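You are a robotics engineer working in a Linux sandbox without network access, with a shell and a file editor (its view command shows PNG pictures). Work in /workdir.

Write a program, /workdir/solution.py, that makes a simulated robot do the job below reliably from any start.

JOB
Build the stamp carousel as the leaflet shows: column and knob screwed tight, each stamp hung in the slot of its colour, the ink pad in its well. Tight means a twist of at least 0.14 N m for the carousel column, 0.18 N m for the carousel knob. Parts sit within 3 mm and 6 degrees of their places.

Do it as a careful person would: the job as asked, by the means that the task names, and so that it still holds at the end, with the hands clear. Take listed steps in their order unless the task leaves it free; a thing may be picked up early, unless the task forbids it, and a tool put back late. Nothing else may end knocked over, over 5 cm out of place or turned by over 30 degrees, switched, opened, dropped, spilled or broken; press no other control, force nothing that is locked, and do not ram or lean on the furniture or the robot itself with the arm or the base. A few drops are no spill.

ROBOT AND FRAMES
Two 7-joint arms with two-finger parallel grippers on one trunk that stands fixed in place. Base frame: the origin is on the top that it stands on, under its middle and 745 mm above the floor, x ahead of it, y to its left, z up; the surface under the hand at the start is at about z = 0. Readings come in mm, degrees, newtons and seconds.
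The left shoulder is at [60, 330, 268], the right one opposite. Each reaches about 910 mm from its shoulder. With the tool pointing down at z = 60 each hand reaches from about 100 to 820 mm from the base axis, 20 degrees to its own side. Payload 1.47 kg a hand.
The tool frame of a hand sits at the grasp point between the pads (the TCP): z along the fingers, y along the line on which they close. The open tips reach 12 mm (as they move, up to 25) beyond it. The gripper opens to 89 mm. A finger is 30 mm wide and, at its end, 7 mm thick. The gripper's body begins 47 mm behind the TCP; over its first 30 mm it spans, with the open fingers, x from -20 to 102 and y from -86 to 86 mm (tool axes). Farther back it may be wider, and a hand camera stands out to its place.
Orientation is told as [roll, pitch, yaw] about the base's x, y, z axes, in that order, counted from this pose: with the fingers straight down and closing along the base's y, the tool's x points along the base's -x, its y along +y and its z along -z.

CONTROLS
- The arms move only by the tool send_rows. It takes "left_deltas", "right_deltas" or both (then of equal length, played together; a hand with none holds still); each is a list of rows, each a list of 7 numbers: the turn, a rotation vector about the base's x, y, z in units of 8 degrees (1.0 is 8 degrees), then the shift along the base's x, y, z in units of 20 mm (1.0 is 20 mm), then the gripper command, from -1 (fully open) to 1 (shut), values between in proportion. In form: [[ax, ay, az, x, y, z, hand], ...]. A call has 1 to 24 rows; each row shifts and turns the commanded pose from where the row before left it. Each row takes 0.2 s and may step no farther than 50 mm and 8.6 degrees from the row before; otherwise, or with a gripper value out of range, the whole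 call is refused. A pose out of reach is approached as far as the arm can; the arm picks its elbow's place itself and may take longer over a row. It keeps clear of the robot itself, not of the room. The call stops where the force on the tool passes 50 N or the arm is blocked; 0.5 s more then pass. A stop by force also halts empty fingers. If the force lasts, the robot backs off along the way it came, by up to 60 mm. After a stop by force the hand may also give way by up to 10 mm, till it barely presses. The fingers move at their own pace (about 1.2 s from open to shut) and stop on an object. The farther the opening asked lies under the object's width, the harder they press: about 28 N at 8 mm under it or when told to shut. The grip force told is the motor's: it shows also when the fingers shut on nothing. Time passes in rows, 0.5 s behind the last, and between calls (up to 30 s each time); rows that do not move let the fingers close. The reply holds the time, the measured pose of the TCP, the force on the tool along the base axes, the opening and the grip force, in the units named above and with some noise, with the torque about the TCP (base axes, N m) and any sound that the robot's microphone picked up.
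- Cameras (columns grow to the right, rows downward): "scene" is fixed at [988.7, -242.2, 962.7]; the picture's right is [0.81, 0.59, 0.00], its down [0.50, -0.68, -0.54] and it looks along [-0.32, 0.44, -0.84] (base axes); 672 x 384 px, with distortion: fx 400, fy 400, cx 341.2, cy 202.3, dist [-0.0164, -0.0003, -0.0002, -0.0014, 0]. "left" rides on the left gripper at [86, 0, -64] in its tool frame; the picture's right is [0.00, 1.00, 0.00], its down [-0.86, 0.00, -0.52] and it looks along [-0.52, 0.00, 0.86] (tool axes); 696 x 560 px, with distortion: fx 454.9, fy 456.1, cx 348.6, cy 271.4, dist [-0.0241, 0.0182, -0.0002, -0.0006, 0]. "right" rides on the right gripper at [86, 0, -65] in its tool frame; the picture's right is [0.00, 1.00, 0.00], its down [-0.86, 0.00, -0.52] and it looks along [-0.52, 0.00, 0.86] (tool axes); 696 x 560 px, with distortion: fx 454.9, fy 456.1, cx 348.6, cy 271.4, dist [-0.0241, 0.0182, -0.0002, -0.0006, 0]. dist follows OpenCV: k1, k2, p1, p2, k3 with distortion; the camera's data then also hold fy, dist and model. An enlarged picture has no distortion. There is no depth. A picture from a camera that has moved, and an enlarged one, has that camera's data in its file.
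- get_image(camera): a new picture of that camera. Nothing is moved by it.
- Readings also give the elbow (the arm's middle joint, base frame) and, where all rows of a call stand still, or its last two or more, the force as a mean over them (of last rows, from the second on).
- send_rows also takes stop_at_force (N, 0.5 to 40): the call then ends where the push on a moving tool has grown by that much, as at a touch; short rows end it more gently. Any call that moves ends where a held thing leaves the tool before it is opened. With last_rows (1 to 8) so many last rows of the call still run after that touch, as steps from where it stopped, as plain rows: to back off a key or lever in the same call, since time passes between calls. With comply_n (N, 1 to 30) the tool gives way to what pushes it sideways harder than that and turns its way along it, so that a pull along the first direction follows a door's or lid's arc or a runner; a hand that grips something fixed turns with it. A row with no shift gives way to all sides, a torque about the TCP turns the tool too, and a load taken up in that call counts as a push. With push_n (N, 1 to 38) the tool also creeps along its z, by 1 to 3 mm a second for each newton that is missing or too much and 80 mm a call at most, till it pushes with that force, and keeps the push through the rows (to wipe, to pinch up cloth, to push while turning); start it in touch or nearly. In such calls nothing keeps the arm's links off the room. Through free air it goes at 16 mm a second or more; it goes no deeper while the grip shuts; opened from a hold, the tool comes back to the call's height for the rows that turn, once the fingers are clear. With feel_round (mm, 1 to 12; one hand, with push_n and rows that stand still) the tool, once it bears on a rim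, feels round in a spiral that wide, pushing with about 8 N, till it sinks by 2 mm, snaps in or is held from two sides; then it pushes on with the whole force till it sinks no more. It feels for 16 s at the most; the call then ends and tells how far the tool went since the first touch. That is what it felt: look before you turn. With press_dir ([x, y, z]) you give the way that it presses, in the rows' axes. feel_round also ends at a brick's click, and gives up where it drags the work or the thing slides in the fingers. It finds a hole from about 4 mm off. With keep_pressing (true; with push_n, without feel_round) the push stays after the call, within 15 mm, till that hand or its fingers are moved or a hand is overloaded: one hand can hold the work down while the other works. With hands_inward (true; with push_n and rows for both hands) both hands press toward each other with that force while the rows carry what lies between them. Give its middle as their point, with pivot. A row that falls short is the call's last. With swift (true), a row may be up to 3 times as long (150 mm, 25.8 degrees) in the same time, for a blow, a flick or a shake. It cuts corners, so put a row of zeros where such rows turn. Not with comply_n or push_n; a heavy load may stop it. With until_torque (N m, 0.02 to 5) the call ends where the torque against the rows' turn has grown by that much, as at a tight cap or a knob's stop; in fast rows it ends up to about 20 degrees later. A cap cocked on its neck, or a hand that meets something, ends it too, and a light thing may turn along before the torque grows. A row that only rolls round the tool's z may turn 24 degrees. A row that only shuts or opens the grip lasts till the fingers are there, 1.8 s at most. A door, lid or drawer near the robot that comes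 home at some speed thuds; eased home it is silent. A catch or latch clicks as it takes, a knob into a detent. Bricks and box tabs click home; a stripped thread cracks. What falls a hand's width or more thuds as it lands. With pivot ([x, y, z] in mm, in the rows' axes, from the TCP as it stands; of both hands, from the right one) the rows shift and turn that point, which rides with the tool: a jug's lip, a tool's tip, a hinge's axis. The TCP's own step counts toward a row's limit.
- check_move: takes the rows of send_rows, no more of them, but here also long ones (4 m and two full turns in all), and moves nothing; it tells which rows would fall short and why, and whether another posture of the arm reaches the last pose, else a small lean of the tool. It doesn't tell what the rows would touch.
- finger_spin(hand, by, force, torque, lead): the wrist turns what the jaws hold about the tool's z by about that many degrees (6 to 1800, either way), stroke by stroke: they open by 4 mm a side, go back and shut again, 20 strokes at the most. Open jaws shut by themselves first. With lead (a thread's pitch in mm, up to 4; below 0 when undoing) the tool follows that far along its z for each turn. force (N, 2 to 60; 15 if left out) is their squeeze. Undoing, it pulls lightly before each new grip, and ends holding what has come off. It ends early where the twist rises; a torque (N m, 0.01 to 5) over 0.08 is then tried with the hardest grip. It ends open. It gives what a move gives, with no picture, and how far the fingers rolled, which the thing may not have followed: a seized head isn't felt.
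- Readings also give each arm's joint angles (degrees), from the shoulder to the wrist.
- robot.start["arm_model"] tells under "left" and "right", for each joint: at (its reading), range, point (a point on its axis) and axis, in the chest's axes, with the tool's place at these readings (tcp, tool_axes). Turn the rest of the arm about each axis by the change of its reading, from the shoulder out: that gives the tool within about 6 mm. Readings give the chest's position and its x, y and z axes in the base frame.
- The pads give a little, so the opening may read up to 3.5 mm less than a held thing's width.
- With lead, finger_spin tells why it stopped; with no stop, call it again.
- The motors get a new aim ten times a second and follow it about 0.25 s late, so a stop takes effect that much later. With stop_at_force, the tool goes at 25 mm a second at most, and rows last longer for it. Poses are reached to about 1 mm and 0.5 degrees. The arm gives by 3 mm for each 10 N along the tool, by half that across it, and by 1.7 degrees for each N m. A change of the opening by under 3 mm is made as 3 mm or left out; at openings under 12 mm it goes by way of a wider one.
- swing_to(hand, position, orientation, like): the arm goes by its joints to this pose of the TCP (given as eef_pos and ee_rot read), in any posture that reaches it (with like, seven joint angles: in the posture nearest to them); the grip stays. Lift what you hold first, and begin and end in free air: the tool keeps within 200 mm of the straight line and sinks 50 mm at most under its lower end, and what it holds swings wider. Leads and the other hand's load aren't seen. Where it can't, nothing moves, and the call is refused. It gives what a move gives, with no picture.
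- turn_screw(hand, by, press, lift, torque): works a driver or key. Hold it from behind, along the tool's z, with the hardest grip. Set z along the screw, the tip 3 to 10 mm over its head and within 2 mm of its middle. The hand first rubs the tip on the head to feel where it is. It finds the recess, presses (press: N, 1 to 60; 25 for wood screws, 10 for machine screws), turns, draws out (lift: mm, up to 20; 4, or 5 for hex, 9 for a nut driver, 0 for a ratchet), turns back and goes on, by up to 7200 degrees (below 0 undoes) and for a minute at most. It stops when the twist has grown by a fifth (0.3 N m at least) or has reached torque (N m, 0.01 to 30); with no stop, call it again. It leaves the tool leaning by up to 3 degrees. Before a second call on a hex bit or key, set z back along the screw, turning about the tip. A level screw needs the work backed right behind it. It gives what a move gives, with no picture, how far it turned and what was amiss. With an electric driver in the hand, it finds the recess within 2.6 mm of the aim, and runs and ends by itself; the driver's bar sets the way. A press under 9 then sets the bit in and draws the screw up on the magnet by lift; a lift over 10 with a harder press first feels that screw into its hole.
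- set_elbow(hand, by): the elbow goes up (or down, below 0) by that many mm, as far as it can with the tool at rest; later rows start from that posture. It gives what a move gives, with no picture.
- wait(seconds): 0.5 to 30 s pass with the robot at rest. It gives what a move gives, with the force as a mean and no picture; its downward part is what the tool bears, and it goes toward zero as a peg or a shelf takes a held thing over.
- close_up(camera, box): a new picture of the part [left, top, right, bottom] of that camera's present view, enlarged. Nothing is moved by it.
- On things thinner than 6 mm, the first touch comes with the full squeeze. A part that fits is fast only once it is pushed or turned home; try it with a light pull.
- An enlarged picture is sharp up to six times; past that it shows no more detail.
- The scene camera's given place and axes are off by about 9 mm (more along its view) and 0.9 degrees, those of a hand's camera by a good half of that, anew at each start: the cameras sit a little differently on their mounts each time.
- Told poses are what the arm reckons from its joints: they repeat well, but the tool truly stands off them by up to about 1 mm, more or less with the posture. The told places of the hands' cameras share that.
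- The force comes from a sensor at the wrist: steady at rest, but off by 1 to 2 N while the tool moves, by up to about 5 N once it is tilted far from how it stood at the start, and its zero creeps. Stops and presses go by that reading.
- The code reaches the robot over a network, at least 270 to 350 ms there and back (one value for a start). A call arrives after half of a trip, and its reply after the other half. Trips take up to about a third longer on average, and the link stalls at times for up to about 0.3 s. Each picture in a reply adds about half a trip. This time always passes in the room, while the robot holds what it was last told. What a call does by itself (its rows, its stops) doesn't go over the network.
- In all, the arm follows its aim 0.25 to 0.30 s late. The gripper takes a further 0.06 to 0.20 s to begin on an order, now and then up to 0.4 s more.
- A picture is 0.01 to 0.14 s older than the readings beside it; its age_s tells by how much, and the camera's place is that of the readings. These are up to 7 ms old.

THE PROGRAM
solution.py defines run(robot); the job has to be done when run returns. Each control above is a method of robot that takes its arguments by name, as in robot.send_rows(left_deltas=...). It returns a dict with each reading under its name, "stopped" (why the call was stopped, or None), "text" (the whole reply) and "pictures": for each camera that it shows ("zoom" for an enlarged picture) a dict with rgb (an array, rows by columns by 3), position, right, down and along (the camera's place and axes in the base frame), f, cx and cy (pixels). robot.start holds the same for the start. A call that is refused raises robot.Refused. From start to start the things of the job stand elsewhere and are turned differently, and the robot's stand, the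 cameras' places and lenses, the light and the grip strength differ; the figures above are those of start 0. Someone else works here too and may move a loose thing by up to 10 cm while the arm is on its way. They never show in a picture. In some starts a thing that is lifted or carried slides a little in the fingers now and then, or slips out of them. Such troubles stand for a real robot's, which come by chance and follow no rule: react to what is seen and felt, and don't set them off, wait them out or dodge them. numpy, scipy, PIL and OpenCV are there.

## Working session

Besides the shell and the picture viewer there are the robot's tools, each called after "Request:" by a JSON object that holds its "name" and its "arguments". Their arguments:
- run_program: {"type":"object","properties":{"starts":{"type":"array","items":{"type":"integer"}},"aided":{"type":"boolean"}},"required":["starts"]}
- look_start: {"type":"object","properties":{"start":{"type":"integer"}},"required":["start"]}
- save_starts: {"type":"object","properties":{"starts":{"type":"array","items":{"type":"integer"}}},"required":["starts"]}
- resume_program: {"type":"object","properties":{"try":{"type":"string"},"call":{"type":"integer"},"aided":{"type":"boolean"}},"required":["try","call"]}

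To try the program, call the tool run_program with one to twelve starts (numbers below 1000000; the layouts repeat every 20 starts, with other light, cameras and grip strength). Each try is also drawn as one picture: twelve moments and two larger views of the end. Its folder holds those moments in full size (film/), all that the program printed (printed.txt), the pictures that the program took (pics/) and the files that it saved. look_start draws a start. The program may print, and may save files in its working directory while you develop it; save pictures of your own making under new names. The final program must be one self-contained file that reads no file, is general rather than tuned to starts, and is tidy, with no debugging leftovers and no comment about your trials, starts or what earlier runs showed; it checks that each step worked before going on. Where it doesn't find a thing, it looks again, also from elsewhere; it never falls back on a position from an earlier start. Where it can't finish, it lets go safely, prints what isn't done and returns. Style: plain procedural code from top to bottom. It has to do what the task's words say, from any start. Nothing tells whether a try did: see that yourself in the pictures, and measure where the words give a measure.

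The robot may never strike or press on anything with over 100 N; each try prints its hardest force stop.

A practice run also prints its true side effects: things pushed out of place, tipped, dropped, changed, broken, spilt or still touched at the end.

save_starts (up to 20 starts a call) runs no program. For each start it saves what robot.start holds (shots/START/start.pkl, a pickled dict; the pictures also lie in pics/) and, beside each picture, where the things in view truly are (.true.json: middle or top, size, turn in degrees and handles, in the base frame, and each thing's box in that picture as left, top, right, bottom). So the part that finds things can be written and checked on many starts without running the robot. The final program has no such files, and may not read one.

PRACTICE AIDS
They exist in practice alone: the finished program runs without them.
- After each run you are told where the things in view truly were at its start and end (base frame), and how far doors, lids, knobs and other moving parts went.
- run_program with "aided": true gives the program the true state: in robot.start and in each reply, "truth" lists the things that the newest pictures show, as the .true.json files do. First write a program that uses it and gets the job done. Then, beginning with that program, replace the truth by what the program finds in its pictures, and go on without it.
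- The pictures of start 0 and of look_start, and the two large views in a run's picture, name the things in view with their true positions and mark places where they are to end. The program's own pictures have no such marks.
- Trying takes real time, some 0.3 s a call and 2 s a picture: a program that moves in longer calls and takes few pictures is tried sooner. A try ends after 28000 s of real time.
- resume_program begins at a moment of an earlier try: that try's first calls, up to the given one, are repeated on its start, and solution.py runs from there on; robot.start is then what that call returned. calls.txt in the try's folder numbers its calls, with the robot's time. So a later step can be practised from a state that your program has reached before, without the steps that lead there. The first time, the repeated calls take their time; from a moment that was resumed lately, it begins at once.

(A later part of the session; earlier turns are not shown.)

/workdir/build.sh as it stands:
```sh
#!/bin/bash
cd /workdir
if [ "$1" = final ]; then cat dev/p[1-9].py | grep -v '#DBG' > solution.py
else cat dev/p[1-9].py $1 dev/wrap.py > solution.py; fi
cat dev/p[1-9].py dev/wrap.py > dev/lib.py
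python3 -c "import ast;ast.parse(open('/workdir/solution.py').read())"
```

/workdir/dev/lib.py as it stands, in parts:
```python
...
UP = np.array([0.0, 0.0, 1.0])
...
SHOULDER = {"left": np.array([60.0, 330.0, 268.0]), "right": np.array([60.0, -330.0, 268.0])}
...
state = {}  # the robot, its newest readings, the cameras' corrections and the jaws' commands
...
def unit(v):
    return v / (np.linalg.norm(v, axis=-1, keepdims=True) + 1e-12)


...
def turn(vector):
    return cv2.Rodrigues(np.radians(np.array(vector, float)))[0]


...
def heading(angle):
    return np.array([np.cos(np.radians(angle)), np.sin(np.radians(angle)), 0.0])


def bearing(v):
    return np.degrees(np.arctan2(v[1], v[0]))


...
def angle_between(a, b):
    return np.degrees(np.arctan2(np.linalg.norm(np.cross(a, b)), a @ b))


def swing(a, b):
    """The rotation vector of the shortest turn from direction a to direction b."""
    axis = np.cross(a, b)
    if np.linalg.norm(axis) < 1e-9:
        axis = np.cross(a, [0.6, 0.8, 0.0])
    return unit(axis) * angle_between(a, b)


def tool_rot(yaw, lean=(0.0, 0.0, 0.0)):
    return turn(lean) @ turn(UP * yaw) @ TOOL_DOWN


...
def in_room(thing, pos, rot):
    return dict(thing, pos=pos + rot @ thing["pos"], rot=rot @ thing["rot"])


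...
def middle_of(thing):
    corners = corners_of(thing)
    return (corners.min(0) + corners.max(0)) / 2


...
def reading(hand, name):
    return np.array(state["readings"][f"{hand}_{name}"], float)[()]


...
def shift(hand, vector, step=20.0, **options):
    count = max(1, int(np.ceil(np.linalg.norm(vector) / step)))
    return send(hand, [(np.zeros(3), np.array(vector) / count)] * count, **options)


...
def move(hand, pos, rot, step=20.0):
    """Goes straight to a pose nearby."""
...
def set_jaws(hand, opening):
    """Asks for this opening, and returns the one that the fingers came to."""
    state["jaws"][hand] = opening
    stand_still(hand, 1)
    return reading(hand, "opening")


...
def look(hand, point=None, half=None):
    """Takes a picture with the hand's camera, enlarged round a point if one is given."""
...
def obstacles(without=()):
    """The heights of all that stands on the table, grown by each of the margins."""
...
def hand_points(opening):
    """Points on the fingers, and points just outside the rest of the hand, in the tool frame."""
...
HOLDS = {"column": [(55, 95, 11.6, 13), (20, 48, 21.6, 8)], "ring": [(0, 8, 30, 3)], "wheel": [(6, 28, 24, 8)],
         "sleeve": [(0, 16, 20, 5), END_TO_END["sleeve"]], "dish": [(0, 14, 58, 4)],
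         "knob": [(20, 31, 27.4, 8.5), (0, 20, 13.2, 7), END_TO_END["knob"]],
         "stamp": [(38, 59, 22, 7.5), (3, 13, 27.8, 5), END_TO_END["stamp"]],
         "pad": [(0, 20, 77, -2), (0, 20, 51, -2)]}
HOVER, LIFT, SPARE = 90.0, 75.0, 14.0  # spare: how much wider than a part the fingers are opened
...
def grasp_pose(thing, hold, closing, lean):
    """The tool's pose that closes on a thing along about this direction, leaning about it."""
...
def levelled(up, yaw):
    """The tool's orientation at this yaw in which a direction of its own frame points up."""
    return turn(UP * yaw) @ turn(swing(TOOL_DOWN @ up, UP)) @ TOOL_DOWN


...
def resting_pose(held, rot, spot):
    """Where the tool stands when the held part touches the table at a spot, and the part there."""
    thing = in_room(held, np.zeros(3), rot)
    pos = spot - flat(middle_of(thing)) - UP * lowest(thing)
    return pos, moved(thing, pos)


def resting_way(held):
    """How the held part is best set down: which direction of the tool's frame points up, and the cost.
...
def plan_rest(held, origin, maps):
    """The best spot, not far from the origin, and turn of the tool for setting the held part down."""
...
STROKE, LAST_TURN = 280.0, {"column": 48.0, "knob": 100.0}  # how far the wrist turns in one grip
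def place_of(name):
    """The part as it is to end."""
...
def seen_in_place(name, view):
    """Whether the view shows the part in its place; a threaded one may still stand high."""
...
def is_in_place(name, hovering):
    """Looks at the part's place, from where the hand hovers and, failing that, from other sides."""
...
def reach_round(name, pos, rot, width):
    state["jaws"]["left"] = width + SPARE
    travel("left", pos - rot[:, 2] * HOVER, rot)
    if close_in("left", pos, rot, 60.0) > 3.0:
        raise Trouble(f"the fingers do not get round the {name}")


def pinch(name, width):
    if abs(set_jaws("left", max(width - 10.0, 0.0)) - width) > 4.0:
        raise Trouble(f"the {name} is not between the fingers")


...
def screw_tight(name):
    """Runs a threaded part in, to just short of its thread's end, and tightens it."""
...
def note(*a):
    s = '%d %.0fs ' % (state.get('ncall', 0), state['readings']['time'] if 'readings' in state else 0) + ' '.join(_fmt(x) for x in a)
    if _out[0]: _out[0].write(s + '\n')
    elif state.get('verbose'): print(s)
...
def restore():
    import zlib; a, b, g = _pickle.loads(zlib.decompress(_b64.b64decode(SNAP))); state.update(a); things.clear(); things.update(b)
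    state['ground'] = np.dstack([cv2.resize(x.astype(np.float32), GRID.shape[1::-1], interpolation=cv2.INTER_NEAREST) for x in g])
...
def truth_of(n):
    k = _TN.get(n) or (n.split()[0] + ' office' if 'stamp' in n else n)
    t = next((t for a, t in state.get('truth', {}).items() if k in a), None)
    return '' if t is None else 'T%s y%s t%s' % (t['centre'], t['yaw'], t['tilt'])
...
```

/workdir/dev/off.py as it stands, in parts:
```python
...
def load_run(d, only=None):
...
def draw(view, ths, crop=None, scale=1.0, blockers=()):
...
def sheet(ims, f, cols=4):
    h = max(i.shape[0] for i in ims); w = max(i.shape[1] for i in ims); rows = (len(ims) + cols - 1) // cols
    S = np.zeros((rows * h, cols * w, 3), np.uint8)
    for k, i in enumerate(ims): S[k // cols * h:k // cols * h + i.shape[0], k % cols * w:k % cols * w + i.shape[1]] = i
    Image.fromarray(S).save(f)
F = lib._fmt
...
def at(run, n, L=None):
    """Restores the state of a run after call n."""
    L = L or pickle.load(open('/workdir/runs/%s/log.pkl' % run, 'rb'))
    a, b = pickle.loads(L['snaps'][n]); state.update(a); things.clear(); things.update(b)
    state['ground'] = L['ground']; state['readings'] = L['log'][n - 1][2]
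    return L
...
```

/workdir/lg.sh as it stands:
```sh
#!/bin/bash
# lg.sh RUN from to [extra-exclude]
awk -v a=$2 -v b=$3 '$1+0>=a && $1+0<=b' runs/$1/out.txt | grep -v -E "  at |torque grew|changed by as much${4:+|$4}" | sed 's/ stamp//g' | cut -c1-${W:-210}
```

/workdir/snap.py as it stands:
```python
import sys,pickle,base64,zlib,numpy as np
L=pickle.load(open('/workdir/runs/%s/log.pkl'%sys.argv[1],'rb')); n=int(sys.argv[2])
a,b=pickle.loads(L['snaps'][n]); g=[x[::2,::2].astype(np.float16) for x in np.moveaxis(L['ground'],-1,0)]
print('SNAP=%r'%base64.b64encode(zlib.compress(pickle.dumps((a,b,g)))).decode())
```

Request:
{"name": "run_program", "arguments": {"starts": [704,714,717]}}

```text
start 704: the program ran to its end; ended at 1284 s after 558 calls; force stops 0; side effects: none; picture: runs/039_start704/film.png
truly, at the start (base frame, mm): stamp carousel base middle [595.0, 227.0, 16.0], turned -93.0 degrees; bearing ring middle [590.0, 20.0, 21.0], turned 0.0 degrees; red office stamp middle [537.0, 714.0, 30.0], turned -34.0 degrees; orange office stamp middle [421.0, 469.0, 38.0], turned 17.0 degrees; yellow office stamp middle [674.0, 649.0, 38.0], turned -101.0 degrees; green office stamp middle [484.0, 486.0, 38.0], turned 90.0 degrees; teal office stamp middle [584.0, 556.0, 38.0], turned -173.0 degrees; blue office stamp middle [745.0, 481.0, 13.0], turned 93.0 degrees; purple office stamp middle [639.0, 508.0, 38.0], turned -9.0 degrees; pink office stamp middle [422.0, 646.0, 38.0], turned 178.0 degrees; slotted wheel middle [491.0, -135.0, 22.0], turned -12.0 degrees; spacer sleeve middle [426.0, -17.0, 16.0], turned 72.0 degrees; clip dish middle [651.0, -71.0, 15.0], turned 72.0 degrees; blue ink pad tin middle [408.0,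 549.0, 18.0], turned -9.0 degrees; carousel column middle [435.0, 20.0, 67.0], turned 0.0 degrees; carousel knob middle [684.0, -242.0, 16.0], turned -42.0 degrees
truly, at the end (base frame, mm): stamp carousel base middle [595.0, 227.0, 16.0], turned -93.0 degrees; red office stamp middle [539.0, 273.0, 73.0], turned -80.0 degrees; orange office stamp middle [555.0, 231.0, 73.0], turned 43.0 degrees; yellow office stamp middle [596.0, 214.0, 73.0], turned -36.0 degrees; green office stamp middle [637.0, 230.0, 73.0], turned 28.0 degrees; teal office stamp middle [655.0, 271.0, 73.0], turned -157.0 degrees; blue office stamp middle [638.0, 312.0, 73.0], turned -155.0 degrees; purple office stamp middle [597.0, 329.0, 73.0], turned 66.0 degrees; pink office stamp middle [557.0, 313.0, 73.0], turned 79.0 degrees; slotted wheel middle [597.0, 272.0, 90.0], turned -91.0 degrees; clip dish middle [597.0, 272.0, 128.0], turned 36.0 degrees; blue ink pad tin middle [571.0, 144.0, 22.0], turned -93.0 degrees; carousel knob middle [597.0, 272.0, 141.0], turned 62.0 degrees; stamp board middle [540.0, 555.0, 4.0], turned 90.0 degrees; stamp carousel leaflet middle [264.0, 245.0, 133.0], turned 90.0 degrees; yellow t-shirt middle [229.0, 674.0, 30.0], its own corners (two of the hem, then the upper outer ends) [[247.0, 771.0, 6.0], [305.0, 621.0, 7.0], [265.0, 631.0, 6.0], [185.0, 754.0, 9.0]], the middle of its top edge [222.0, 646.0, 8.0], 22% lying open
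knob: stopped in row 3 (right hand): the held thing left the tool; the commanded pose is now the measured one
blue stamp: the blue stamp slipped out of the fingers
blue stamp: the blue stamp slipped out of the fingers
pad: stopped in row 24 (left hand): the held thing left the tool; the commanded pose is now the measured one
The carousel is built.

start 714: the program ran to its end; ended at 1146 s after 520 calls; force stops 0; side effects: none; picture: runs/039_start714/film.png
truly, at the start (base frame, mm): stamp carousel base middle [551.0, 262.0, 16.0], turned 4.0 degrees; bearing ring middle [590.0, 20.0, 21.0], turned 0.0 degrees; red office stamp middle [528.0, 703.0, 30.0], turned 133.0 degrees; orange office stamp middle [651.0, 737.0, 13.0], turned 174.0 degrees; yellow office stamp middle [469.0, 660.0, 38.0], turned 46.0 degrees; green office stamp middle [567.0, 516.0, 38.0], turned -162.0 degrees; teal office stamp middle [572.0, 628.0, 38.0], turned -151.0 degrees; blue office stamp middle [705.0, 546.0, 30.0], turned 128.0 degrees; purple office stamp middle [649.0, 622.0, 38.0], turned -80.0 degrees; pink office stamp middle [598.0, 692.0, 30.0], turned -76.0 degrees; slotted wheel middle [472.0, -103.0, 22.0], turned 100.0 degrees; spacer sleeve middle [601.0, -222.0, 8.0], turned -8.0 degrees; clip dish middle [650.0, -115.0, 15.0], turned 18.0 degrees; blue ink pad tin middle [421.0, 529.0, 18.0], turned -135.0 degrees; carousel column middle [435.0, 20.0, 67.0], turned 0.0 degrees; carousel knob middle [670.0, -47.0, 24.0], turned 77.0 degrees
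truly, at the end (base frame, mm): stamp carousel base middle [551.0, 262.0, 16.0], turned 4.0 degrees; red office stamp middle [511.0, 202.0, 73.0], turned 32.0 degrees; orange office stamp middle [539.0, 578.0, 21.0], turned 7.0 degrees; yellow office stamp middle [564.0, 264.0, 73.0], turned 5.0 degrees; green office stamp middle [545.0, 304.0, 73.0], turned -128.0 degrees; teal office stamp middle [503.0, 317.0, 73.0], turned 93.0 degrees; blue office stamp middle [464.0, 297.0, 73.0], turned 73.0 degrees; purple office stamp middle [449.0, 256.0, 73.0], turned -106.0 degrees; pink office stamp middle [468.0, 216.0, 73.0], turned -58.0 degrees; slotted wheel middle [507.0, 259.0, 90.0], turned 4.0 degrees; clip dish middle [507.0, 259.0, 128.0], turned -22.0 degrees; blue ink pad tin middle [421.0, 529.0, 18.0], turned -135.0 degrees; carousel column middle [506.0, 260.0, 78.0], turned 29.0 degrees; carousel knob middle [506.0, 260.0, 141.0], turned 76.0 degrees; stamp board middle [540.0, 555.0, 4.0], turned 90.0 degrees; stamp carousel leaflet middle [261.0, 248.0, 133.0], turned 92.0 degrees
orange stamp: there is no place to set the orange stamp down
orange stamp: there is no place to set the orange stamp down
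orange stamp: there is no place to set the orange stamp down
orange stamp: there is no place to set the orange stamp down
there is no place to set the orange stamp down
there is no place to set the orange stamp down
orange stamp: there is no place to set the orange stamp down
orange stamp: there is no place to set the orange stamp down
orange stamp: there is no place to set the orange stamp down
orange stamp: there is no place to set the orange stamp down
pad: there is no place to set the orange stamp down
pad: there is no place to set the orange stamp down
pad: there is no place to set the orange stamp down
pad: there is no place to set the orange stamp down
orange stamp: there is no place to set the orange stamp down
orange stamp: there is no place to set the orange stamp down
orange stamp: there is no place to set the orange stamp down
orange stamp: there is no place to set the orange stamp down
pad: there is no place to set the orange stamp down
pad: there is no place to set the orange stamp down
pad: there is no place to set the orange stamp down
pad: there is no place to set the orange stamp down
orange stamp: there is no place to set the orange stamp down
orange stamp: there is no place to set the orange stamp down
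orange stamp: there is no place to set the orange stamp down
orange stamp: there is no place to set the orange stamp down
pad: there is no place to set the orange stamp down
pad: there is no place to set the orange stamp down
pad: there is no place to set the orange stamp down
pad: there is no place to set the orange stamp down
Not done: orange stamp, pad.

start 717: the program ran to its end; ended at 1238 s after 542 calls; force stops 0; side effects: none; picture: runs/039_start717/film.png
truly, at the start (base frame, mm): stamp carousel base middle [588.0, 238.0, 16.0], turned 31.0 degrees; bearing ring middle [590.0, 20.0, 21.0], turned 0.0 degrees; red office stamp middle [708.0, 677.0, 30.0], turned 127.0 degrees; orange office stamp middle [633.0, 601.0, 38.0], turned 23.0 degrees; yellow office stamp middle [508.0, 643.0, 38.0], turned 67.0 degrees; green office stamp middle [745.0, 568.0, 13.0], turned -97.0 degrees; teal office stamp middle [654.0, 485.0, 38.0], turned 49.0 degrees; blue office stamp middle [714.0, 492.0, 30.0], turned -77.0 degrees; purple office stamp middle [645.0, 555.0, 38.0], turned 90.0 degrees; pink office stamp middle [568.0, 593.0, 38.0], turned -57.0 degrees; slotted wheel middle [472.0, -103.0, 22.0], turned 100.0 degrees; spacer sleeve middle [573.0, -224.0, 8.0], turned -5.0 degrees; clip dish middle [666.0, -191.0, 14.0], turned 0.0 degrees; blue ink pad tin middle [410.0, 543.0, 18.0], turned -166.0 degrees; carousel column middle [435.0, 20.0, 67.0], turned 0.0 degrees; carousel knob middle [636.0, -132.0, 24.0], turned -13.0 degrees
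truly, at the end (base frame, mm): stamp carousel base middle [588.0, 237.0, 16.0], turned 31.0 degrees; red office stamp middle [579.0, 163.0, 73.0], turned -116.0 degrees; orange office stamp middle [605.0, 199.0, 73.0], turned -24.0 degrees; yellow office stamp middle [600.0, 242.0, 73.0], turned 96.0 degrees; green office stamp middle [564.0, 270.0, 73.0], turned -24.0 degrees; teal office stamp middle [521.0, 264.0, 73.0], turned -26.0 degrees; blue office stamp middle [494.0, 229.0, 73.0], turned -90.0 degrees; purple office stamp middle [499.0, 186.0, 73.0], turned 29.0 degrees; pink office stamp middle [534.0, 158.0, 73.0], turned -177.0 degrees; slotted wheel middle [549.0, 214.0, 90.0], turned 30.0 degrees; clip dish middle [549.0, 214.0, 128.0], turned 4.0 degrees; blue ink pad tin middle [671.0, 264.0, 22.0], turned -148.0 degrees; carousel knob middle [549.0, 214.0, 141.0], turned 48.0 degrees; stamp board middle [540.0, 555.0, 4.0], turned 90.0 degrees; stamp carousel leaflet middle [260.0, 245.0, 133.0], turned 90.0 degrees; yellow t-shirt middle [229.0, 674.0, 30.0], its own corners (two of the hem, then the upper outer ends) [[247.0, 771.0, 6.0], [305.0, 621.0, 7.0], [265.0, 631.0, 6.0], [185.0, 754.0, 9.0]], the middle of its top edge [222.0, 646.0, 8.0], 22% lying open
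The carousel is built.
```

```bash
cd /workdir && W=220 ./lg.sh 039_start714 438 456; echo; grep -E "knob" runs/039_start704/out.txt | grep -v -E "stroke|found" | cut -c1-200 | head -40; echo;  grep -E "knob|lowered|column|felt|feel" runs/039_start717/out.txt | grep -v -E "stroke|found" | cut -c1-200 | sed -n '18,44p'
```

```text
441 994s in place? <blue [464.7 297.1 44.1] t0.3>-180 y139.9> 1.00 0.62 2.02 [1.6 -0.5 1.1] 
441 994s found <blue [464.7 297.1 44.1] t0.3>-180 y139.9> 
441 994s plan orange relay left [38 59 22 7.50] -25 5.28 [652.7 749.0 30.8] [85.92 [24.9 -1.8 0.0]]
444 1010s seen <orange [649.6 708.1 15.1] t94.0>86 y-66.9> 0.82 was <orange [649.8 707.9 16.0] t94.3>86 y-68.5> 
444 1010s found <orange [649.6 708.1 15.1] t94.0>86 y-66.9> 
447 1018s gripped orange 0.00 21.60 22.10
449 1020s rest <orange [533.9 608.6 13.9] t90.0>-80 y-169.6> 18.62 [-80.00 [-28.6 -5.2 0.0]]
452 1032s held <orange [43.8 0.4 -8.5] t42.6>179 y-3.2> 0.89 was <orange [43.5 -0.8 -3.4] t60.9>180 y-4.0> 
452 1032s TROUBLE there is no place to set the orange down
454 1037s TROUBLE there is no place to set the orange down
456 1040s TROUBLE there is no place to set the orange down

171 449s plan knob relay right [0 20 13.20 7] 55 5.01 [674.9 -226.3 44.1] [119.86 [-47.4 -27.6 0.0]]
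175 465s seen <knob [683.9 -240.5 31.2] t180.0>-93 y-179.9> 0.99 was <knob [682.3 -239.1 35.4] t179.7>54 y179.7> 
178 474s gripped knob 0.00 13.10 27.90
180 476s rest <knob [453.7 -120.0 13.7] t90.0>80 y170.3> 17.86 [80.00 [34.5 -5.9 0.0]]
183 485s held <knob [13.3 -1.3 17.9] t55.4>173 y102.4> 0.82 was <knob [8.1 -0.3 20.9] t55.0>180 y108.2> 
189 501s doubt <knob [453.0 -120.2 13.6] t89.8>81 y170.9> [<knob [448.2 -118.7 15.8] t94.0>73 y160.8> 0.19] 
189 501s plan knob relay right [20 31 27.40 8.50] -35 2.79 [451.5 -94.6 38.3] [-97.38 [-34.7 4.5 0.0]]
192 507s seen <knob [447.3 -128.1 14.2] t70.0>84 y80.4> 1.10 was <knob [447.2 -127.7 14.2] t70.0>83 y83.9> 
195 515s gripped knob 0.00 27.50 27.50
197 518s rest <knob [524.0 -24.0 0.0] t0.0>100 y98.5> 4.78 [-80.00 [34.5 6.1 -0.0]]
200 525s held <knob [-15.0 -0.7 38.7] t143.8>-2 y0.6> 1.00 was <knob [-14.4 0.0 39.4] t145.0>-0 y1.8> 
202 530s touch 34.30 <knob [524.3 -24.0 8.5] t0.3>-7 y99.5> [0.1 0.2 0.0]
205 534s plan knob direct left [20 31 27.40 8.50] 0 0.00 [524.5 -24.1 50.4] [165.00 [0.0 0.3 -0.0]]
209 546s seen <knob [523.6 -24.2 8.0] t0.0>167 y99.2> 1.02 was <knob [524.3 -24.0 8.5] t0.3>-7 y99.5> 
212 554s gripped knob 0.00 28.10 27.80
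216 561s held <knob [-0.1 0.4 41.6] t179.0>140 y-114.4> 0.88 was <knob [-0.4 -0.2 42.3] t179.9>0 y-114.3> 
222 570s in place? <knob [596.8 271.7 130.3] t1.6>161 y-92.7> 0.98 0.85 0.25 [-0.0 -0.2 5.3] 
277 702s top knob 4.30 0.30 

194 485s held <knob [-7.9 -0.1 41.3] t161.3>2 y-61.2> 0.90 was <knob [-8.0 -0.4 41.1] t160.2>0 y-62.3> 
194 485s column <column [549.3 214.4 18.0] t0.0>-120 y31.6> 0.76 [-0.3 0.1 0.0]
196 490s lowered 6.12 0.13 [-0.4 0.1 0.2] 
200 495s in place? <knob [549.3 213.9 128.8] t2.0>-157 y31.6> 0.97 0.95 0.54 [-0.0 -0.5 3.8] 
299 710s top knob 3.89 -0.10 
533 1223s lowered 7.58 1.58 [0.5 0.1 0.0] 
```

```bash
cd /workdir && cat dev/p2.py; cat dev/off.py
```

```text
# ---------------------------------------------------------------- pictures

CAMERA_ON_TOOL = np.array([86.0, 0.0, -64.0])
WOOD = np.array([150.0, 120.0, 80.0])  # pictures are balanced so that the table shows this colour
GRADES = 32.0  # to spare memory they are kept as whole numbers, with this many steps to a grey level


def make_view(hand, picture):
    """A picture without distortion, with what is needed to project into it."""
    lens = np.array([[picture["f"], 0.0, picture["cx"]],
                     [0.0, picture.get("fy", picture["f"]), picture["cy"]], [0.0, 0.0, 1.0]])
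    rgb = picture["rgb"].astype(np.float32)
    if picture.get("dist") is not None:
        maps = cv2.initUndistortRectifyMap(lens, np.array(picture["dist"], float), None, lens,
                                           rgb.shape[1::-1], cv2.CV_32FC1)
        rgb = cv2.remap(rgb, *maps, cv2.INTER_LINEAR, borderMode=cv2.BORDER_REPLICATE)
        state["lens"] = lens, rgb.shape[1::-1]
    if hand not in state["gain"]:
        state["gain"][hand] = white_balance(rgb)
    return {"hand": hand, "rgb": (rgb * state["gain"][hand] * GRADES + 0.5).astype(np.uint16), "lens": lens,
            "place": np.array(picture["position"], float),
            "axes": np.array([picture["right"], picture["down"], picture["along"]], float),
            "tool": tool_pose(hand), "opening": reading(hand, "opening")}


def white_balance(rgb):
    """The gains that give the wood, which fills most of the picture, its usual colour."""
    pixels = cv2.blur(rgb[:rgb.shape[0] * 3 // 5], (5, 5))[::4, ::4].reshape(-1, 3) + 1.0
    pixels = pixels[pixels.sum(1) > np.percentile(pixels.sum(1), 55)]
    return (WOOD / np.median(pixels, axis=0)).astype(np.float32)


def camera_of(view):
    """The camera's place and axes, corrected for how it sits on its mount."""
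    mount = state["mount"][view["hand"]]
    return view["place"] + mount[:3] @ view["axes"], turn(mount[3:]).T @ view["axes"]


def project(view, points):
    place, axes = camera_of(view)
    seen = (points - place) @ axes.T @ view["lens"].T
    return seen[..., :2] / np.maximum(seen[..., 2:], 1.0)


def sight_line(view, pixel):
    place, axes = camera_of(view)
    return place, unit(np.linalg.solve(view["lens"], [*pixel, 1.0]) @ axes)


def point_at_height(view, pixel, height):
    place, direction = sight_line(view, pixel)
    return place + direction * (height - place[2]) / min(direction[2], -0.05)


def pixel_size(view, point):
    place, axes = camera_of(view)
    return max((point - place) @ axes[2], 20.0) / view["lens"][0, 0]


def in_picture(view, pixels, margin=3.0):
    return ((pixels >= margin) & (pixels < np.array(view["rgb"].shape[1::-1]) - 1 - margin)).all(-1)


def look(hand, point=None, half=None):
    """Takes a picture with the hand's camera, enlarged round a point if one is given."""
    if point is not None:
        pos, rot = tool_pose(hand)
        lens, size = state["lens"]
        now = {"hand": hand, "lens": lens, "place": pos + rot @ CAMERA_ON_TOOL,
               "axes": np.array([[0, 1, 0], [-0.8556, 0, -0.5176], [-0.5176, 0, 0.8556]]) @ rot.T}
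        radius = np.clip(half / pixel_size(now, point), 47.0, None)
        if radius < 0.45 * size[1]:
            middle = np.clip(project(now, point), radius, np.array(size) - radius)
            box = [int(v) for v in (*(middle - radius), *(middle + radius))]
            return make_view(hand, order("close_up", camera=hand, box=box)["pictures"]["zoom"])
    return make_view(hand, order("get_image", camera=hand)["pictures"][hand])


# ---------------------------------------------------------------- the parts' edges

def polygon_edges(corners, height, spacing, eye=None):
    """Points and directions along a level polygon; with an eye, only on its sides that face away."""
    points, directions = [np.zeros((0, 3))], [np.zeros((0, 3))]
    for a, b in zip(corners, np.roll(corners, -1, axis=0)):
        side = flat(b - a)
        if eye is None or np.cross(side, flat(eye[:2] - a))[2] > 0:
            count = max(2, int(np.linalg.norm(side) / spacing))
            points.append([*a, height] + np.linspace(0, 1, count + 2)[1:-1, None] * side)
            directions.append(np.tile(unit(side), (count, 1)))
    return np.vstack(points), np.vstack(directions)


def tube_edges(tubes, eye, spacing):
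    """Points and directions along the rims and the side outlines of stacked tubes."""
    points, directions = [], []
    rims = {(z, r) for low, high, inner, outer in tubes for z in (low, high) for r in (inner, outer)}
    for height, radius in sorted(rims):
        if radius > 0:
            angles = np.linspace(0, 2 * np.pi, max(16, int(6.3 * radius / spacing)), endpoint=False)
            x, y = np.cos(angles), np.sin(angles)
            points.append(np.array([radius * x, radius * y, np.full(len(x), height)]).T)
            directions.append(np.array([-y, x, 0 * x]).T)
    steep = np.hypot(*eye[:2]) / np.linalg.norm(eye)
    for low, high, _, radius in tubes:
        heights = np.linspace(low, high, max(2, int(steep * (high - low) / spacing)) + 2)[1:-1]
        spread = np.degrees(np.arccos(min(radius / (np.hypot(*eye[:2]) + 1e-6), 1.0)))
        for side in (-spread, spread):
            points.append(radius * heading(bearing(eye) + side) + heights[:, None] * UP)
            directions.append(np.tile(UP, (len(heights), 1)))
    return np.vstack(points), np.vstack(directions)


def wheel_patch(slot):
    corners = np.array([[19.8, -6.7], [44.4, -15.3], [44.4, 15.3], [19.8, 6.7]])
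    return corners @ turn(UP * 45.0 * slot)[:2, :2].T


def hidden_by(thing, points, eye):
    """Which points a part hides from the eye."""
    start = (points - thing["pos"]) @ thing["rot"]
    ray = unit(eye - points) @ thing["rot"]
    hidden = np.zeros(len(points), bool)
    reach = np.r_[np.arange(0.5, 6.0, 0.7), np.arange(6.0, 60.0, 2.0), np.arange(60.0, 170.0, 4.0)]
    x, y, height = start.T[..., None] + ray.T[..., None] * reach
    radius = np.sqrt(x * x + y * y)
    if thing["kind"] == "pad":
        return ((np.abs(x) < TIN_HALF[0]) & (np.abs(y) < TIN_HALF[1])
                & (height > 1.0) & (height < PAD_TOP - 1.0)).any(1)
    plate = [(0, PLATE_TOP, 6.3, WHEEL_RADIUS)] if thing["kind"] == "wheel" else []
    for low, high, inner, outer in TUBES.get(thing["kind"], []) + plate:
        hidden |= ((height > low + 0.03) & (height < high - 0.03)
                   & (radius >= inner * 1.003) & (radius < outer - 0.03)).any(1)
    return hidden


def hidden_by_fingers(view, points):
    pos, rot = view["tool"]
    ends = (points - pos) @ rot
    rays = CAMERA_ON_TOOL - ends
    shares = np.clip((np.linspace(-16.5, 16.5, 8) - ends[:, :1]) / np.maximum(rays[:, :1], 1.0), 0.0, 1.0)
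    samples = ends[:, None] + rays[:, None] * shares[..., None]
    return ((np.abs(samples[..., 0]) < 17.0) & (samples[..., 2] < tip_length(view["opening"]) + 1.5)
            & (np.abs(np.abs(samples[..., 1]) - view["opening"] / 2 - 20.0) < 20.0)).any(1)


def visible_edges(thing, view, spacing, blockers=()):
    """Points on the thing's edges that the view should show, and their directions, in its frame."""
    place = camera_of(view)[0]
    eye = (place - thing["pos"]) @ thing["rot"]
    if thing["kind"] == "base":
        edges = [polygon_edges(rectangle(0, BASE_HALF), BASE_TOP, 4 * spacing, eye),
                 polygon_edges(rectangle(WELL, WELL_HALF), BASE_TOP, 4 * spacing)]
    elif thing["kind"] == "pad":
        edges = [polygon_edges(rectangle(0, LABEL_HALF), PAD_TOP, 2 * spacing),
                 polygon_edges(rectangle(0, PAD_HALF), PAD_TOP - 1.0, 2 * spacing, eye if eye[2] > PAD_TOP else None),
                 polygon_edges(rectangle(0, PAD_HALF), LID_RIM, 3 * spacing),
                 polygon_edges(rectangle(0, TIN_HALF), 1.0, 3 * spacing)]
        if 45.0 < tilt_of(thing) < 135.0:
            edges += [(np.linspace([*corner, 2.0], [*corner, PAD_TOP - 2.0], 6), np.tile(UP, (6, 1)))
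                      for corner in rectangle(0, TIN_HALF)]
    elif thing["kind"] == "leaflet":
        corner, slope = np.array([0.0, LEAFLET_HALF, 0.0]), np.insert(LEAFLET_TOP, 1, 0.0)
        edges = [(np.linspace(start, start + side, 40), np.tile(unit(side), (40, 1)))
                 for start, side in ((-corner, 2 * corner), (-corner, slope), (corner, slope))]
    else:
        edges = [tube_edges(TUBES[thing["kind"]], eye, spacing)]
    if thing["kind"] == "wheel":
        edges += [polygon_edges(wheel_patch(slot), PLATE_TOP, 3 * spacing) for slot in range(8)]
    own_points, directions = (np.vstack(part) for part in zip(*edges))
    points = thing["pos"] + own_points @ thing["rot"].T
    hidden = hidden_by_fingers(view, points) | ~in_picture(view, project(view, points))
    for blocker in (thing, *blockers):
        hidden |= hidden_by(blocker, points, place)
    return own_points[~hidden], directions[~hidden]


def edge_normals(view, points, directions):
    pixels = project(view, points)
    along = unit(project(view, points + 0.1 * directions) - pixels)
    return pixels, along[:, ::-1] * [-1.0, 1.0]


# ---------------------------------------------------------------- fitting a model to pictures

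def nearest_edges(view, pixels, normals, reach):
    """How far along its normal each pixel has an edge (pixels), and how clear that is (0 to 1)."""
    step = 0.5 if reach <= 5 else 1.0 if reach <= 14 else 2.0
    if step not in view:
        view[step] = cv2.GaussianBlur(view["rgb"], (0, 0), 0.4 + step)
    offsets = step * np.arange(-int(reach / step) - 3, int(reach / step) + 4)
    profile = 0.0
    for side in (-3 * step, 0.0, 3 * step):
        grid = (pixels + side * normals[:, ::-1] * [1, -1])[:, None] + offsets[:, None] * normals[:, None]
        profile = profile + cv2.remap(view[step], grid.astype(np.float32), None, cv2.INTER_LINEAR,
                                      borderMode=cv2.BORDER_REPLICATE) / (3.0 * GRADES)
    slope = np.linalg.norm(profile[:, 4:] - profile[:, :-4], axis=2)
    slope /= 0.5 + profile[:, 2:-2].mean(2) / 200.0
    offsets = offsets[2:-2]
    left, middle, right = slope[:, :-2], slope[:, 1:-1], slope[:, 2:]
    merit = np.sqrt(middle) * ((middle >= left) & (middle > right))
    best = np.argmax(merit * np.exp(-(offsets[1:-1] / reach) ** 2), axis=1)
    a, b, c, merit = (v[np.arange(len(best)), best] for v in (left, middle, right, merit))
    fine = np.clip(0.5 * (a - c) / np.minimum(a - 2 * b + c, -1e-6), -0.5, 0.5)
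    return offsets[1:-1][best] + fine * step, np.clip((merit ** 2 - 4.0) / 12.0, 0.0, 1.0)


def edge_pulls(thing, view, edges, reach):
    """For each edge point: how the poses of thing and camera move it, its miss, weight and match."""
    size = pixel_size(view, thing["pos"])
    levers, directions = (part @ thing["rot"].T for part in edges)
    pixels, normals = edge_normals(view, thing["pos"] + levers, directions)
    span = max(reach / size, 1.5)
    miss, clear = nearest_edges(view, pixels, normals, span)
    place, axes = camera_of(view)
    seen = (thing["pos"] + levers - place) @ axes.T
    pull = np.column_stack([normals, -(normals * seen[:, :2]).sum(1) / seen[:, 2]]) * view["lens"][0, 0] / seen[:, 2:]
    return (np.hstack([pull @ axes, np.radians(np.cross(levers, pull @ axes))]),
            -np.hstack([pull, np.radians(np.cross(seen, pull))]), miss,
            clear / (1.0 + (miss / (0.4 * span)) ** 2) / (1.0 + 0.3 * span) ** 2,
            (clear > 0.2) & (np.abs(miss) < max(1.0, 0.5 / size)))


def fit(thing, views, reaches, pos_spread, rot_spread, frame=np.eye(3), blockers=(), calibrate=None):
    """Moves the model onto the edges in the views; returns it with the share of edges that match.

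    The edges are sought ever nearer (reaches, mm). The spreads tell how far the thing may lie
    from the given pose, along the axes of frame. With calibrate, that hand's camera is fitted too.
    """
    first = thing
    prior = np.r_[np.ones(3) * pos_spread, np.ones(3) * rot_spread, 6.0, 6.0, 12.0, 0.7, 0.7, 0.7] ** -2
    for reach in reaches:
        outlines = [(view, visible_edges(thing, view, 1.3, blockers)) for view in views]
        outlines = [(view, edges) for view, edges in outlines if len(edges[0]) >= 5]
        if not outlines:
            return thing, 0.0
        for _ in range(4):
            by_thing, by_camera, misses, weights, matched = map(np.concatenate, zip(
                *(edge_pulls(thing, view, edges, reach) for view, edges in outlines)))
            rows = np.hstack([by_thing[:, :3] @ frame, by_thing[:, 3:] @ frame, by_camera * bool(calibrate)])
            away = np.concatenate([(thing["pos"] - first["pos"]) @ frame,
                                   turn_vector(thing["rot"] @ first["rot"].T) @ frame,
                                   state["mount"].get(calibrate, np.zeros(6))])
            change = np.linalg.solve(rows.T * weights @ rows + np.diag(prior), rows.T * weights @ misses - prior * away)
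            thing = moved(thing, frame @ change[:3], frame @ change[3:6], about=thing["pos"])
            if calibrate:
                state["mount"][calibrate] = state["mount"][calibrate] + change[6:]
            if np.abs(change).max() < 0.05 * reach:
                break
    return thing, float(matched.mean())
"""Offline helpers: replay pictures of a run into views."""
import sys, pickle, glob, os, json, numpy as np, cv2
sys.path.insert(0, '/workdir/dev')
import lib
from lib import *
from PIL import Image
class FakeRobot:
    start = {'time': 0}
    class Refused(Exception): pass
begin(FakeRobot)
def load_run(d, only=None):
    L = pickle.load(open(d + '/log.pkl', 'rb'))
    state.update(gain={}, mount={'left': np.zeros(6), 'right': np.zeros(6)}, truth={}, log=[])
    views = []; T = {}
    files = [f for f in sorted(glob.glob(d + '/pics/*.png'), key=lambda f: int(os.path.basename(f).split('_')[0])) if not os.path.basename(f).startswith('000')]
    for i, (name, k, rd, tr, pics) in enumerate(L['log']):
        if tr: 
            for t in tr: T.setdefault(t['name'], t)
        if name in ('get_image', 'close_up'):
            for c, p in pics.items():
                f = files.pop(0); assert f.endswith(c + '.png'), (f, c)
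                if only is not None and (i + 1) not in only and k['camera'] in state['gain']: continue
                state['readings'] = rd
                v = make_view(k['camera'], dict(p, rgb=np.array(Image.open(f).convert('RGB'))))
                v['n'] = i + 1; v['zoom'] = c == 'zoom'; v['truth'] = {t['name']: t for t in tr or []}
                views.append(v)
    return L, views, T
KIND = {'carousel base': 'base', 'column': 'column', 'ring': 'ring', 'wheel': 'wheel', 'sleeve': 'sleeve', 'dish': 'dish', 'knob': 'knob', 'office': 'stamp', 'pad tin': 'pad'}
def short(name):
    k = next(v for a, v in KIND.items() if a in name)
    return name.split()[0] + ' stamp' if k == 'stamp' else k
def true_thing(t):
    k = next(v for a, v in KIND.items() if a in t['name'])
    R = turn(UP * t['yaw'])
    if t['tilt'] > 150: R = turn([180, 0, 0])
    return new_thing(short(t['name']), np.array(t['centre']) - R[:, 2] * t['size'][2] / 2, R)
def draw(view, ths, crop=None, scale=1.0, blockers=()):
    im = np.clip(view['rgb'] / GRADES, 0, 255).astype(np.uint8)
    im = (255 * (im / 255.) ** 0.8).astype(np.uint8)
    o = np.zeros(2)
    if crop is not None:
        c = project(view, crop[0]); r = crop[1] / pixel_size(view, crop[0]); scale = crop[2] / (2 * r); o = c - r
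        M = np.array([[scale, 0, -o[0] * scale], [0, scale, -o[1] * scale]]); im = cv2.warpAffine(im, M, (crop[2], crop[2]), flags=cv2.INTER_CUBIC)
    elif scale != 1:
        M = np.array([[scale, 0, 0], [0, scale, 0.]]); im = cv2.warpAffine(im, M, (int(im.shape[1] * scale), int(im.shape[0] * scale)), flags=cv2.INTER_CUBIC)
    for th in ths:
        p, d = visible_edges(th, view, 1.5, blockers); p = th['pos'] + p @ th['rot'].T
        for q in (project(view, p) - o) * scale:
            if 0 <= q[0] < im.shape[1] - 1 and 0 <= q[1] < im.shape[0] - 1: im[int(round(q[1])), int(round(q[0]))] = (0, 255, 255)
    return im
def sheet(ims, f, cols=4):
    h = max(i.shape[0] for i in ims); w = max(i.shape[1] for i in ims); rows = (len(ims) + cols - 1) // cols
    S = np.zeros((rows * h, cols * w, 3), np.uint8)
    for k, i in enumerate(ims): S[k // cols * h:k // cols * h + i.shape[0], k % cols * w:k % cols * w + i.shape[1]] = i
    Image.fromarray(S).save(f)
F = lib._fmt

LAY = pickle.load(open('/workdir/dev/layouts.pkl', 'rb'))
NAMES = ['base', 'wheel', 'pad'] + [c + ' stamp' for c in COLOURS] + ['knob', 'ring', 'sleeve', 'dish', 'column']
def err(th, t):
    c = th['pos'] + th['rot'][:, 2] * t['size'][2] / 2 if th['kind'] != 'stamp' else on_axis(th, 30)
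    if th['kind'] == 'base': c = on_axis(th, 16)
    return c - t['centre'], tilt_of(th) - t['tilt']
MOUNT = pickle.load(open('/workdir/dev/mount008.pkl', 'rb'))
def wide(s):
    f = '/tmp/w%d.pkl' % s
    if not os.path.exists(f):
        L, V, T = load_run('/workdir/runs/008_start%d' % s); V = [v for v in V if not v['zoom']]
        for v in V: v['rgb'] = v['rgb'].astype(np.float16)
        pickle.dump(V, open(f, 'wb'))
    V = pickle.load(open(f, 'rb'))
    for v in V: v['rgb'] = v['rgb'].astype(np.float32)
    state['mount'] = MOUNT[s]; things.clear()
    return V
def u8(x): return (255 * (np.clip(x, 0, 255) / 255.) ** 0.8).astype(np.uint8)
def at(run, n, L=None):
    """Restores the state of a run after call n."""
    L = L or pickle.load(open('/workdir/runs/%s/log.pkl' % run, 'rb'))
    a, b = pickle.loads(L['snaps'][n]); state.update(a); things.clear(); things.update(b)
    state['ground'] = L['ground']; state['readings'] = L['log'][n - 1][2]
    return L
def hsv_of(v): return cv2.cvtColor(cv2.GaussianBlur(v['rgb'].astype(np.float32) / GRADES, (0, 0), 0.8), cv2.COLOR_RGB2HSV)
```

```bash
cd /workdir/dev && cat > t60.py <<'E'
from off import *
L, V, T = load_run('/workdir/runs/039_start714', only=[451, 452])
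at('039_start714', 452, L)
def show(held):
    axis = held["rot"][:, 2]
    hinge = unit(swing(axis, -UP))
    for cost, up in [(0, axis), (60, -axis), (12, turn(hinge*90)@axis)]:
        rot, lean = levelled(up, 0.0), angle_between(up, -UP)
        pos = resting_pose(held, rot, np.zeros(3))[0]
        print(cost, 'lean', round(lean,1), 'tips', (pos + hand_points(round(held["hold"][2]))[0] @ rot.T)[:, 2].min().round(1), 'body', (pos + hand_points(round(held["hold"][2]))[1] @ rot.T)[:, 2].min().round(1))
    print(resting_way(held), plan_rest(held, np.array([550, 500, 0.]), obstacles())['cost'])
print(F(state['held'])); show(state['held'])
v = V[-1]; new = in_room(state['held'], *v['tool'])
at('039_start714', 450, L); print(F(state['held'])); show(state['held']); old = in_room(state['held'], *v['tool'])
sheet([draw(v, [old], scale=0.7), draw(v, [new], scale=0.7)], '/workdir/v/a.png', 2)
# 704
L = at('039_start704', 180); held = state['held']; print(F(held))
for d in (0, 3, 6):
    show(dict(held, pos=held['pos'] - UP * d))
E
python3 t60.py
```

```text
<orange stamp [43.8 0.4 -8.5] t42.6>179 y-3.2>
0 lean 137.4 tips -11.0 body -216.6
60 lean 42.6 tips -6.4 body 20.1
12 lean 47.4 tips 11.8 body 0.3
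(array([-0.73618658,  0.01643774, -0.67657898]), np.float64(13.896924509604796)) 100.0
<orange stamp [43.5 -0.8 -3.4] t60.9>180 y-4.0>
0 lean 119.1 tips 2.1 body -148.7
60 lean 60.9 tips -6.8 body 3.7
12 lean 29.1 tips 2.6 body 32.6
(array([-0.4863108 ,  0.00314482, -0.87378025]), np.float64(13.163962193183732)) 18.35257144669546
<knob [8.1 -0.3 20.9] t55.0>180 y108.2>
0 lean 125.0 tips -46.3 body -216.6
60 lean 55.0 tips 9.5 body 30.2
12 lean 35.0 tips 6.0 body 22.8
(array([-0.57355564,  0.00280375, -0.81916181]), np.float64(13.39996098324968)) 19.530416332873614
0 lean 125.0 tips -44.6 body -214.9
60 lean 55.0 tips 7.8 body 28.5
12 lean 35.0 tips 3.6 body 20.3
(array([-0.57355564,  0.00280375, -0.81916181]), np.float64(13.39996098324968)) 19.548011463123707
0 lean 125.0 tips -42.8 body -213.1
60 lean 55.0 tips 6.1 body 26.8
12 lean 35.0 tips 1.1 body 17.9
(array([-0.57355564,  0.00280375, -0.81916181]), np.float64(13.39996098324968)) 19.565171900499948
```

View /workdir/v/a.png

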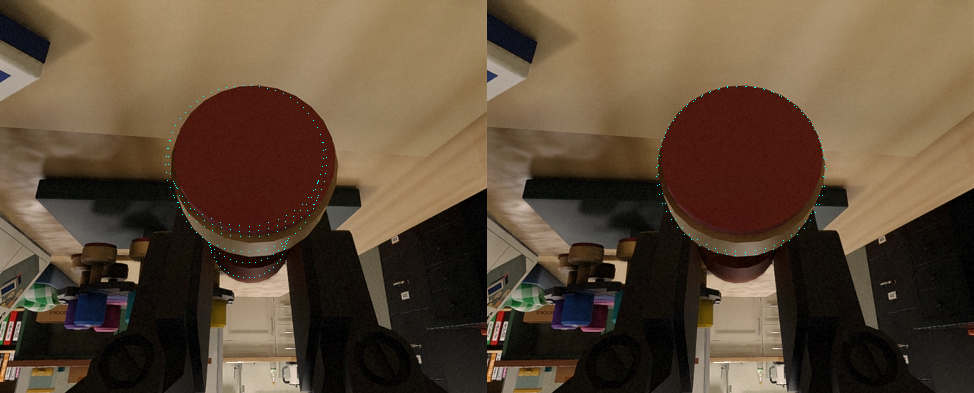

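```bash
cd /workdir && grep -h TROUBLE runs/03[1-9]_*/out.txt | sed -E 's/^[0-9]+ [0-9]+s TROUBLE //; s/(red|orange|yellow|green|teal|blue|purple|pink) //; s/row [0-9]+/row/' | cut -c1-70 | sort | uniq -c | sort -rn
cat > dev/e41.py <<'E'

def main():
    restore()
    name = "knob"
    place = place_of(name)
    v = look("left", middle_of(place), 30.0)
    note("first", seen_in_place(name, v), truth_of(name))
    width = HOLDS[name][0][2]
    pos = grasp_pose(place, HOLDS[name][0], heading(0.0), 0.0)[0]
    yaw = bearing(pos - SHOULDER["left"]) - 180.0 + STROKE / 2
    reach_round(name, pos, tool_rot(yaw - 90.0), width + 10)
    for more in (90.0, 0.0):
        move("left", pos, tool_rot(yaw - more))
        pinch(name, width)
        look("left", middle_of(place), 30.0)
        note("pinched", reading("left", "opening"), reading("left", "wrist_force"), truth_of(name))
        set_jaws("left", width + 24)
        look("left", middle_of(place), 30.0)
        note("opened", truth_of(name))
    shift("left", UP * LIFT)
    note(is_in_place(name, True), truth_of(name))
    state["placed"].add(name)
    screw_tight(name)
    look("left")
    note(truth_of(name))
E
(cat dev/e41.py; python3 snap.py 039_start717 199) > dev/_e.py && ./build.sh dev/_e.py
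```

```text
     43 stopped in row (left hand): the held thing left the tool; the commande
     30 there is no place to set the stamp down
     18 the stamp is nowhere to be seen
     11 the hands cannot get at the pad
     10 the hands cannot get at the stamp
      9 the stamp slipped out of the fingers
      6 the pad slipped out of the fingers
      6 the fingers did not get hold of the knob
      4 stopped in row (right hand): the held thing left the tool; the command
      3 the stamp is not seen in its place
      3 the pad could not be brought into the left hand
      2 the fingers did not get hold of the stamp
      2 the fingers did not get hold of the sleeve
      2 something is in the stamp's way
      1 the ring slipped out of the fingers
      1 the knob slipped out of the fingers
      1 the column is not seen in its place
```

Request:
{"name": "resume_program", "arguments": {"try": "038_start717", "call": 207, "aided": true}}

```text
start 717: the program ran to its end; ended at 711 s after 85 calls; force stops 0; side effects: none; picture: runs/040_start717/film.png
truly, at the start (base frame, mm): stamp carousel base middle [588.0, 238.0, 16.0], turned 31.0 degrees; bearing ring middle [590.0, 20.0, 21.0], turned 0.0 degrees; red office stamp middle [708.0, 677.0, 30.0], turned 127.0 degrees; orange office stamp middle [633.0, 601.0, 38.0], turned 23.0 degrees; yellow office stamp middle [508.0, 643.0, 38.0], turned 67.0 degrees; green office stamp middle [745.0, 568.0, 13.0], turned -97.0 degrees; teal office stamp middle [654.0, 485.0, 38.0], turned 49.0 degrees; blue office stamp middle [714.0, 492.0, 30.0], turned -77.0 degrees; purple office stamp middle [645.0, 555.0, 38.0], turned 90.0 degrees; pink office stamp middle [568.0, 593.0,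 38.0], turned -57.0 degrees; slotted wheel middle [472.0, -103.0, 22.0], turned 100.0 degrees; spacer sleeve middle [573.0, -224.0, 8.0], turned -5.0 degrees; clip dish middle [666.0, -191.0, 14.0], turned 0.0 degrees; blue ink pad tin middle [410.0, 543.0, 18.0], turned -166.0 degrees; carousel column middle [435.0, 20.0, 67.0], turned 0.0 degrees; carousel knob middle [636.0, -132.0, 24.0], turned -13.0 degrees
truly, at the end (base frame, mm): stamp carousel base middle [588.0, 238.0, 16.0], turned 31.0 degrees; red office stamp middle [708.0, 677.0, 30.0], turned 127.0 degrees; orange office stamp middle [633.0, 601.0, 38.0], turned 23.0 degrees; yellow office stamp middle [508.0, 643.0, 38.0], turned 67.0 degrees; green office stamp middle [745.0, 568.0, 13.0], turned -97.0 degrees; teal office stamp middle [654.0, 485.0, 38.0], turned 49.0 degrees; blue office stamp middle [714.0, 492.0, 30.0], turned -77.0 degrees; purple office stamp middle [645.0, 555.0, 38.0], turned 90.0 degrees; pink office stamp middle [568.0, 593.0, 38.0], turned -57.0 degrees; slotted wheel middle [550.0, 214.0, 90.0], turned 30.0 degrees; clip dish middle [550.0, 214.0, 128.0], turned 61.0 degrees; blue ink pad tin middle [410.0, 543.0, 18.0], turned -166.0 degrees; carousel knob middle [550.0, 214.0, 141.0], turned 69.0 degrees; stamp carousel leaflet middle [260.0, 245.0, 133.0], turned 90.0 degrees; carousel parts board middle [540.0, -65.0, 10.0], turned 90.0 degrees; stamp board middle [540.0, 555.0, 4.0], turned 90.0 degrees
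```

```bash
cd /workdir && W=190 ./lg.sh 040_start717 0 100; W=170 ./lg.sh 039_start717 200 300 | grep -E "stroke|twists"; grep -B12 -A6 "column is not seen in its place" runs/03[1-9]_*/out.txt | grep -v "  at " | cut -c6-190
```

```text
206 513s stroke 280.11 None [-0.2 -0.3 0.4] [-2.5 10.2 16.6 115.3 -3.6 54.9 -137.5] 
210 524s stroke 559.92 None [-0.1 -0.2 0.7] [-2.6 10.2 16.6 115.4 -3.3 54.8 -137.4] 
214 534s stroke 839.93 None [-0.0 -0.3 0.8] [-3.0 10.3 17.0 115.1 -3.4 55.1 -137.6] 
218 546s stroke 1119.83 None [0.3 -0.1 0.5] [-3.3 10.3 17.2 115.2 -3.1 54.9 -137.8] 
222 556s stroke 1400.04 None [-0.1 0.4 0.9] [-3.7 10.4 17.5 115.0 -2.8 55.3 -138.3] 
226 566s stroke 1680.35 None [-0.1 -0.2 -0.1] [-3.4 10.3 17.3 115.3 -2.8 54.8 -138.4] 
230 576s stroke 1960.35 None [0.2 0.2 0.9] [-3.7 10.2 17.4 115.4 -2.4 54.7 -138.5] 
234 587s stroke 2134.76 None [0.1 0.1 0.6] [4.5 9.7 8.9 115.7 -1.0 54.3 -33.8] 
263 639s twists [0.0 -0.0 3.0 3.0 1.0 3.0 3.0 3.0 3.1 3.9 3.9 3.9 5.9 4.9 12.1 12.1 3.0 15.0 13.0 16.0 19.0 19.0 17.0 14.0 10.0 19.0] rest -0.04 -0.04 
295 701s twists [0.0 12.0 17.0 21.0 18.0 18.0 16.0 14.0 25.0 18.0 14.0 13.0 18.0 20.0 19.0 15.0 19.0 20.0 19.0 19.0 15.0 16.1 20.0 20.0 19.9 16.9] rest -0.03 -0.04 
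033_start403/out.txt-54 173s    >> send_rows stopped in row 3 (left hand): the force on the tool changed by as much as was asked; the commanded pose now lies on the row's line, as far a
033_start403/out.txt-54 173s lowered 12.14 6.14 [-0.6 0.2 -2.0] 
033_start403/out.txt-55 191s    >> send_rows the left tool went since the first touch: [-1.4, -2.0, -1.4]
033_start403/out.txt-56 192s    >> send_rows stopped in row 2 (left hand): the force on the tool changed by as much as was asked; the commanded pose now lies on the row's line, as far a
033_start403/out.txt-57 194s    >> send_rows stopped in row 3 (left hand): the force on the tool changed by as much as was asked; the commanded pose now lies on the row's line, as far a
033_start403/out.txt-57 194s lowered 10.94 4.95 [-0.1 0.1 -2.1] 
033_start403/out.txt-61 198s in place? <column [591.3 314.3 23.0] t0.4>46 y-80.4> 0.08 0.70 0.84 [0.5 -0.7 5.0] 
033_start403/out.txt-63 200s in place? <column [590.5 312.3 18.2] t1.2>78 y-80.4> 0.11 0.66 2.68 [-0.4 -2.7 0.2] 
033_start403/out.txt-65 204s in place? <column [590.0 314.3 18.2] t1.2>-109 y-80.4> 0.04 0.75 1.02 [-0.8 -0.6 0.2] 
033_start403/out.txt-68 212s in place? <column [590.9 316.2 18.4] t0.6>64 y-80.4> 0.04 0.75 1.26 [0.1 1.3 0.4] 
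033_start403/out.txt:68 212s TROUBLE the column is not seen in its place
033_start403/out.txt-72 219s in place? <column [591.1 313.8 22.8] t0.7>19 y-80.4> 0.11 0.65 1.20 [0.3 -1.2 4.8] 
033_start403/out.txt-74 223s in place? <column [589.7 313.6 18.3] t0.1>49 y-80.4> 0.04 0.75 1.77 [-1.1 -1.4 0.3] 
033_start403/out.txt-77 230s in place? <column [591.2 316.0 18.3] t0.9>44 y-80.4> 0.04 0.75 1.07 [0.4 1.0 0.3] 
```

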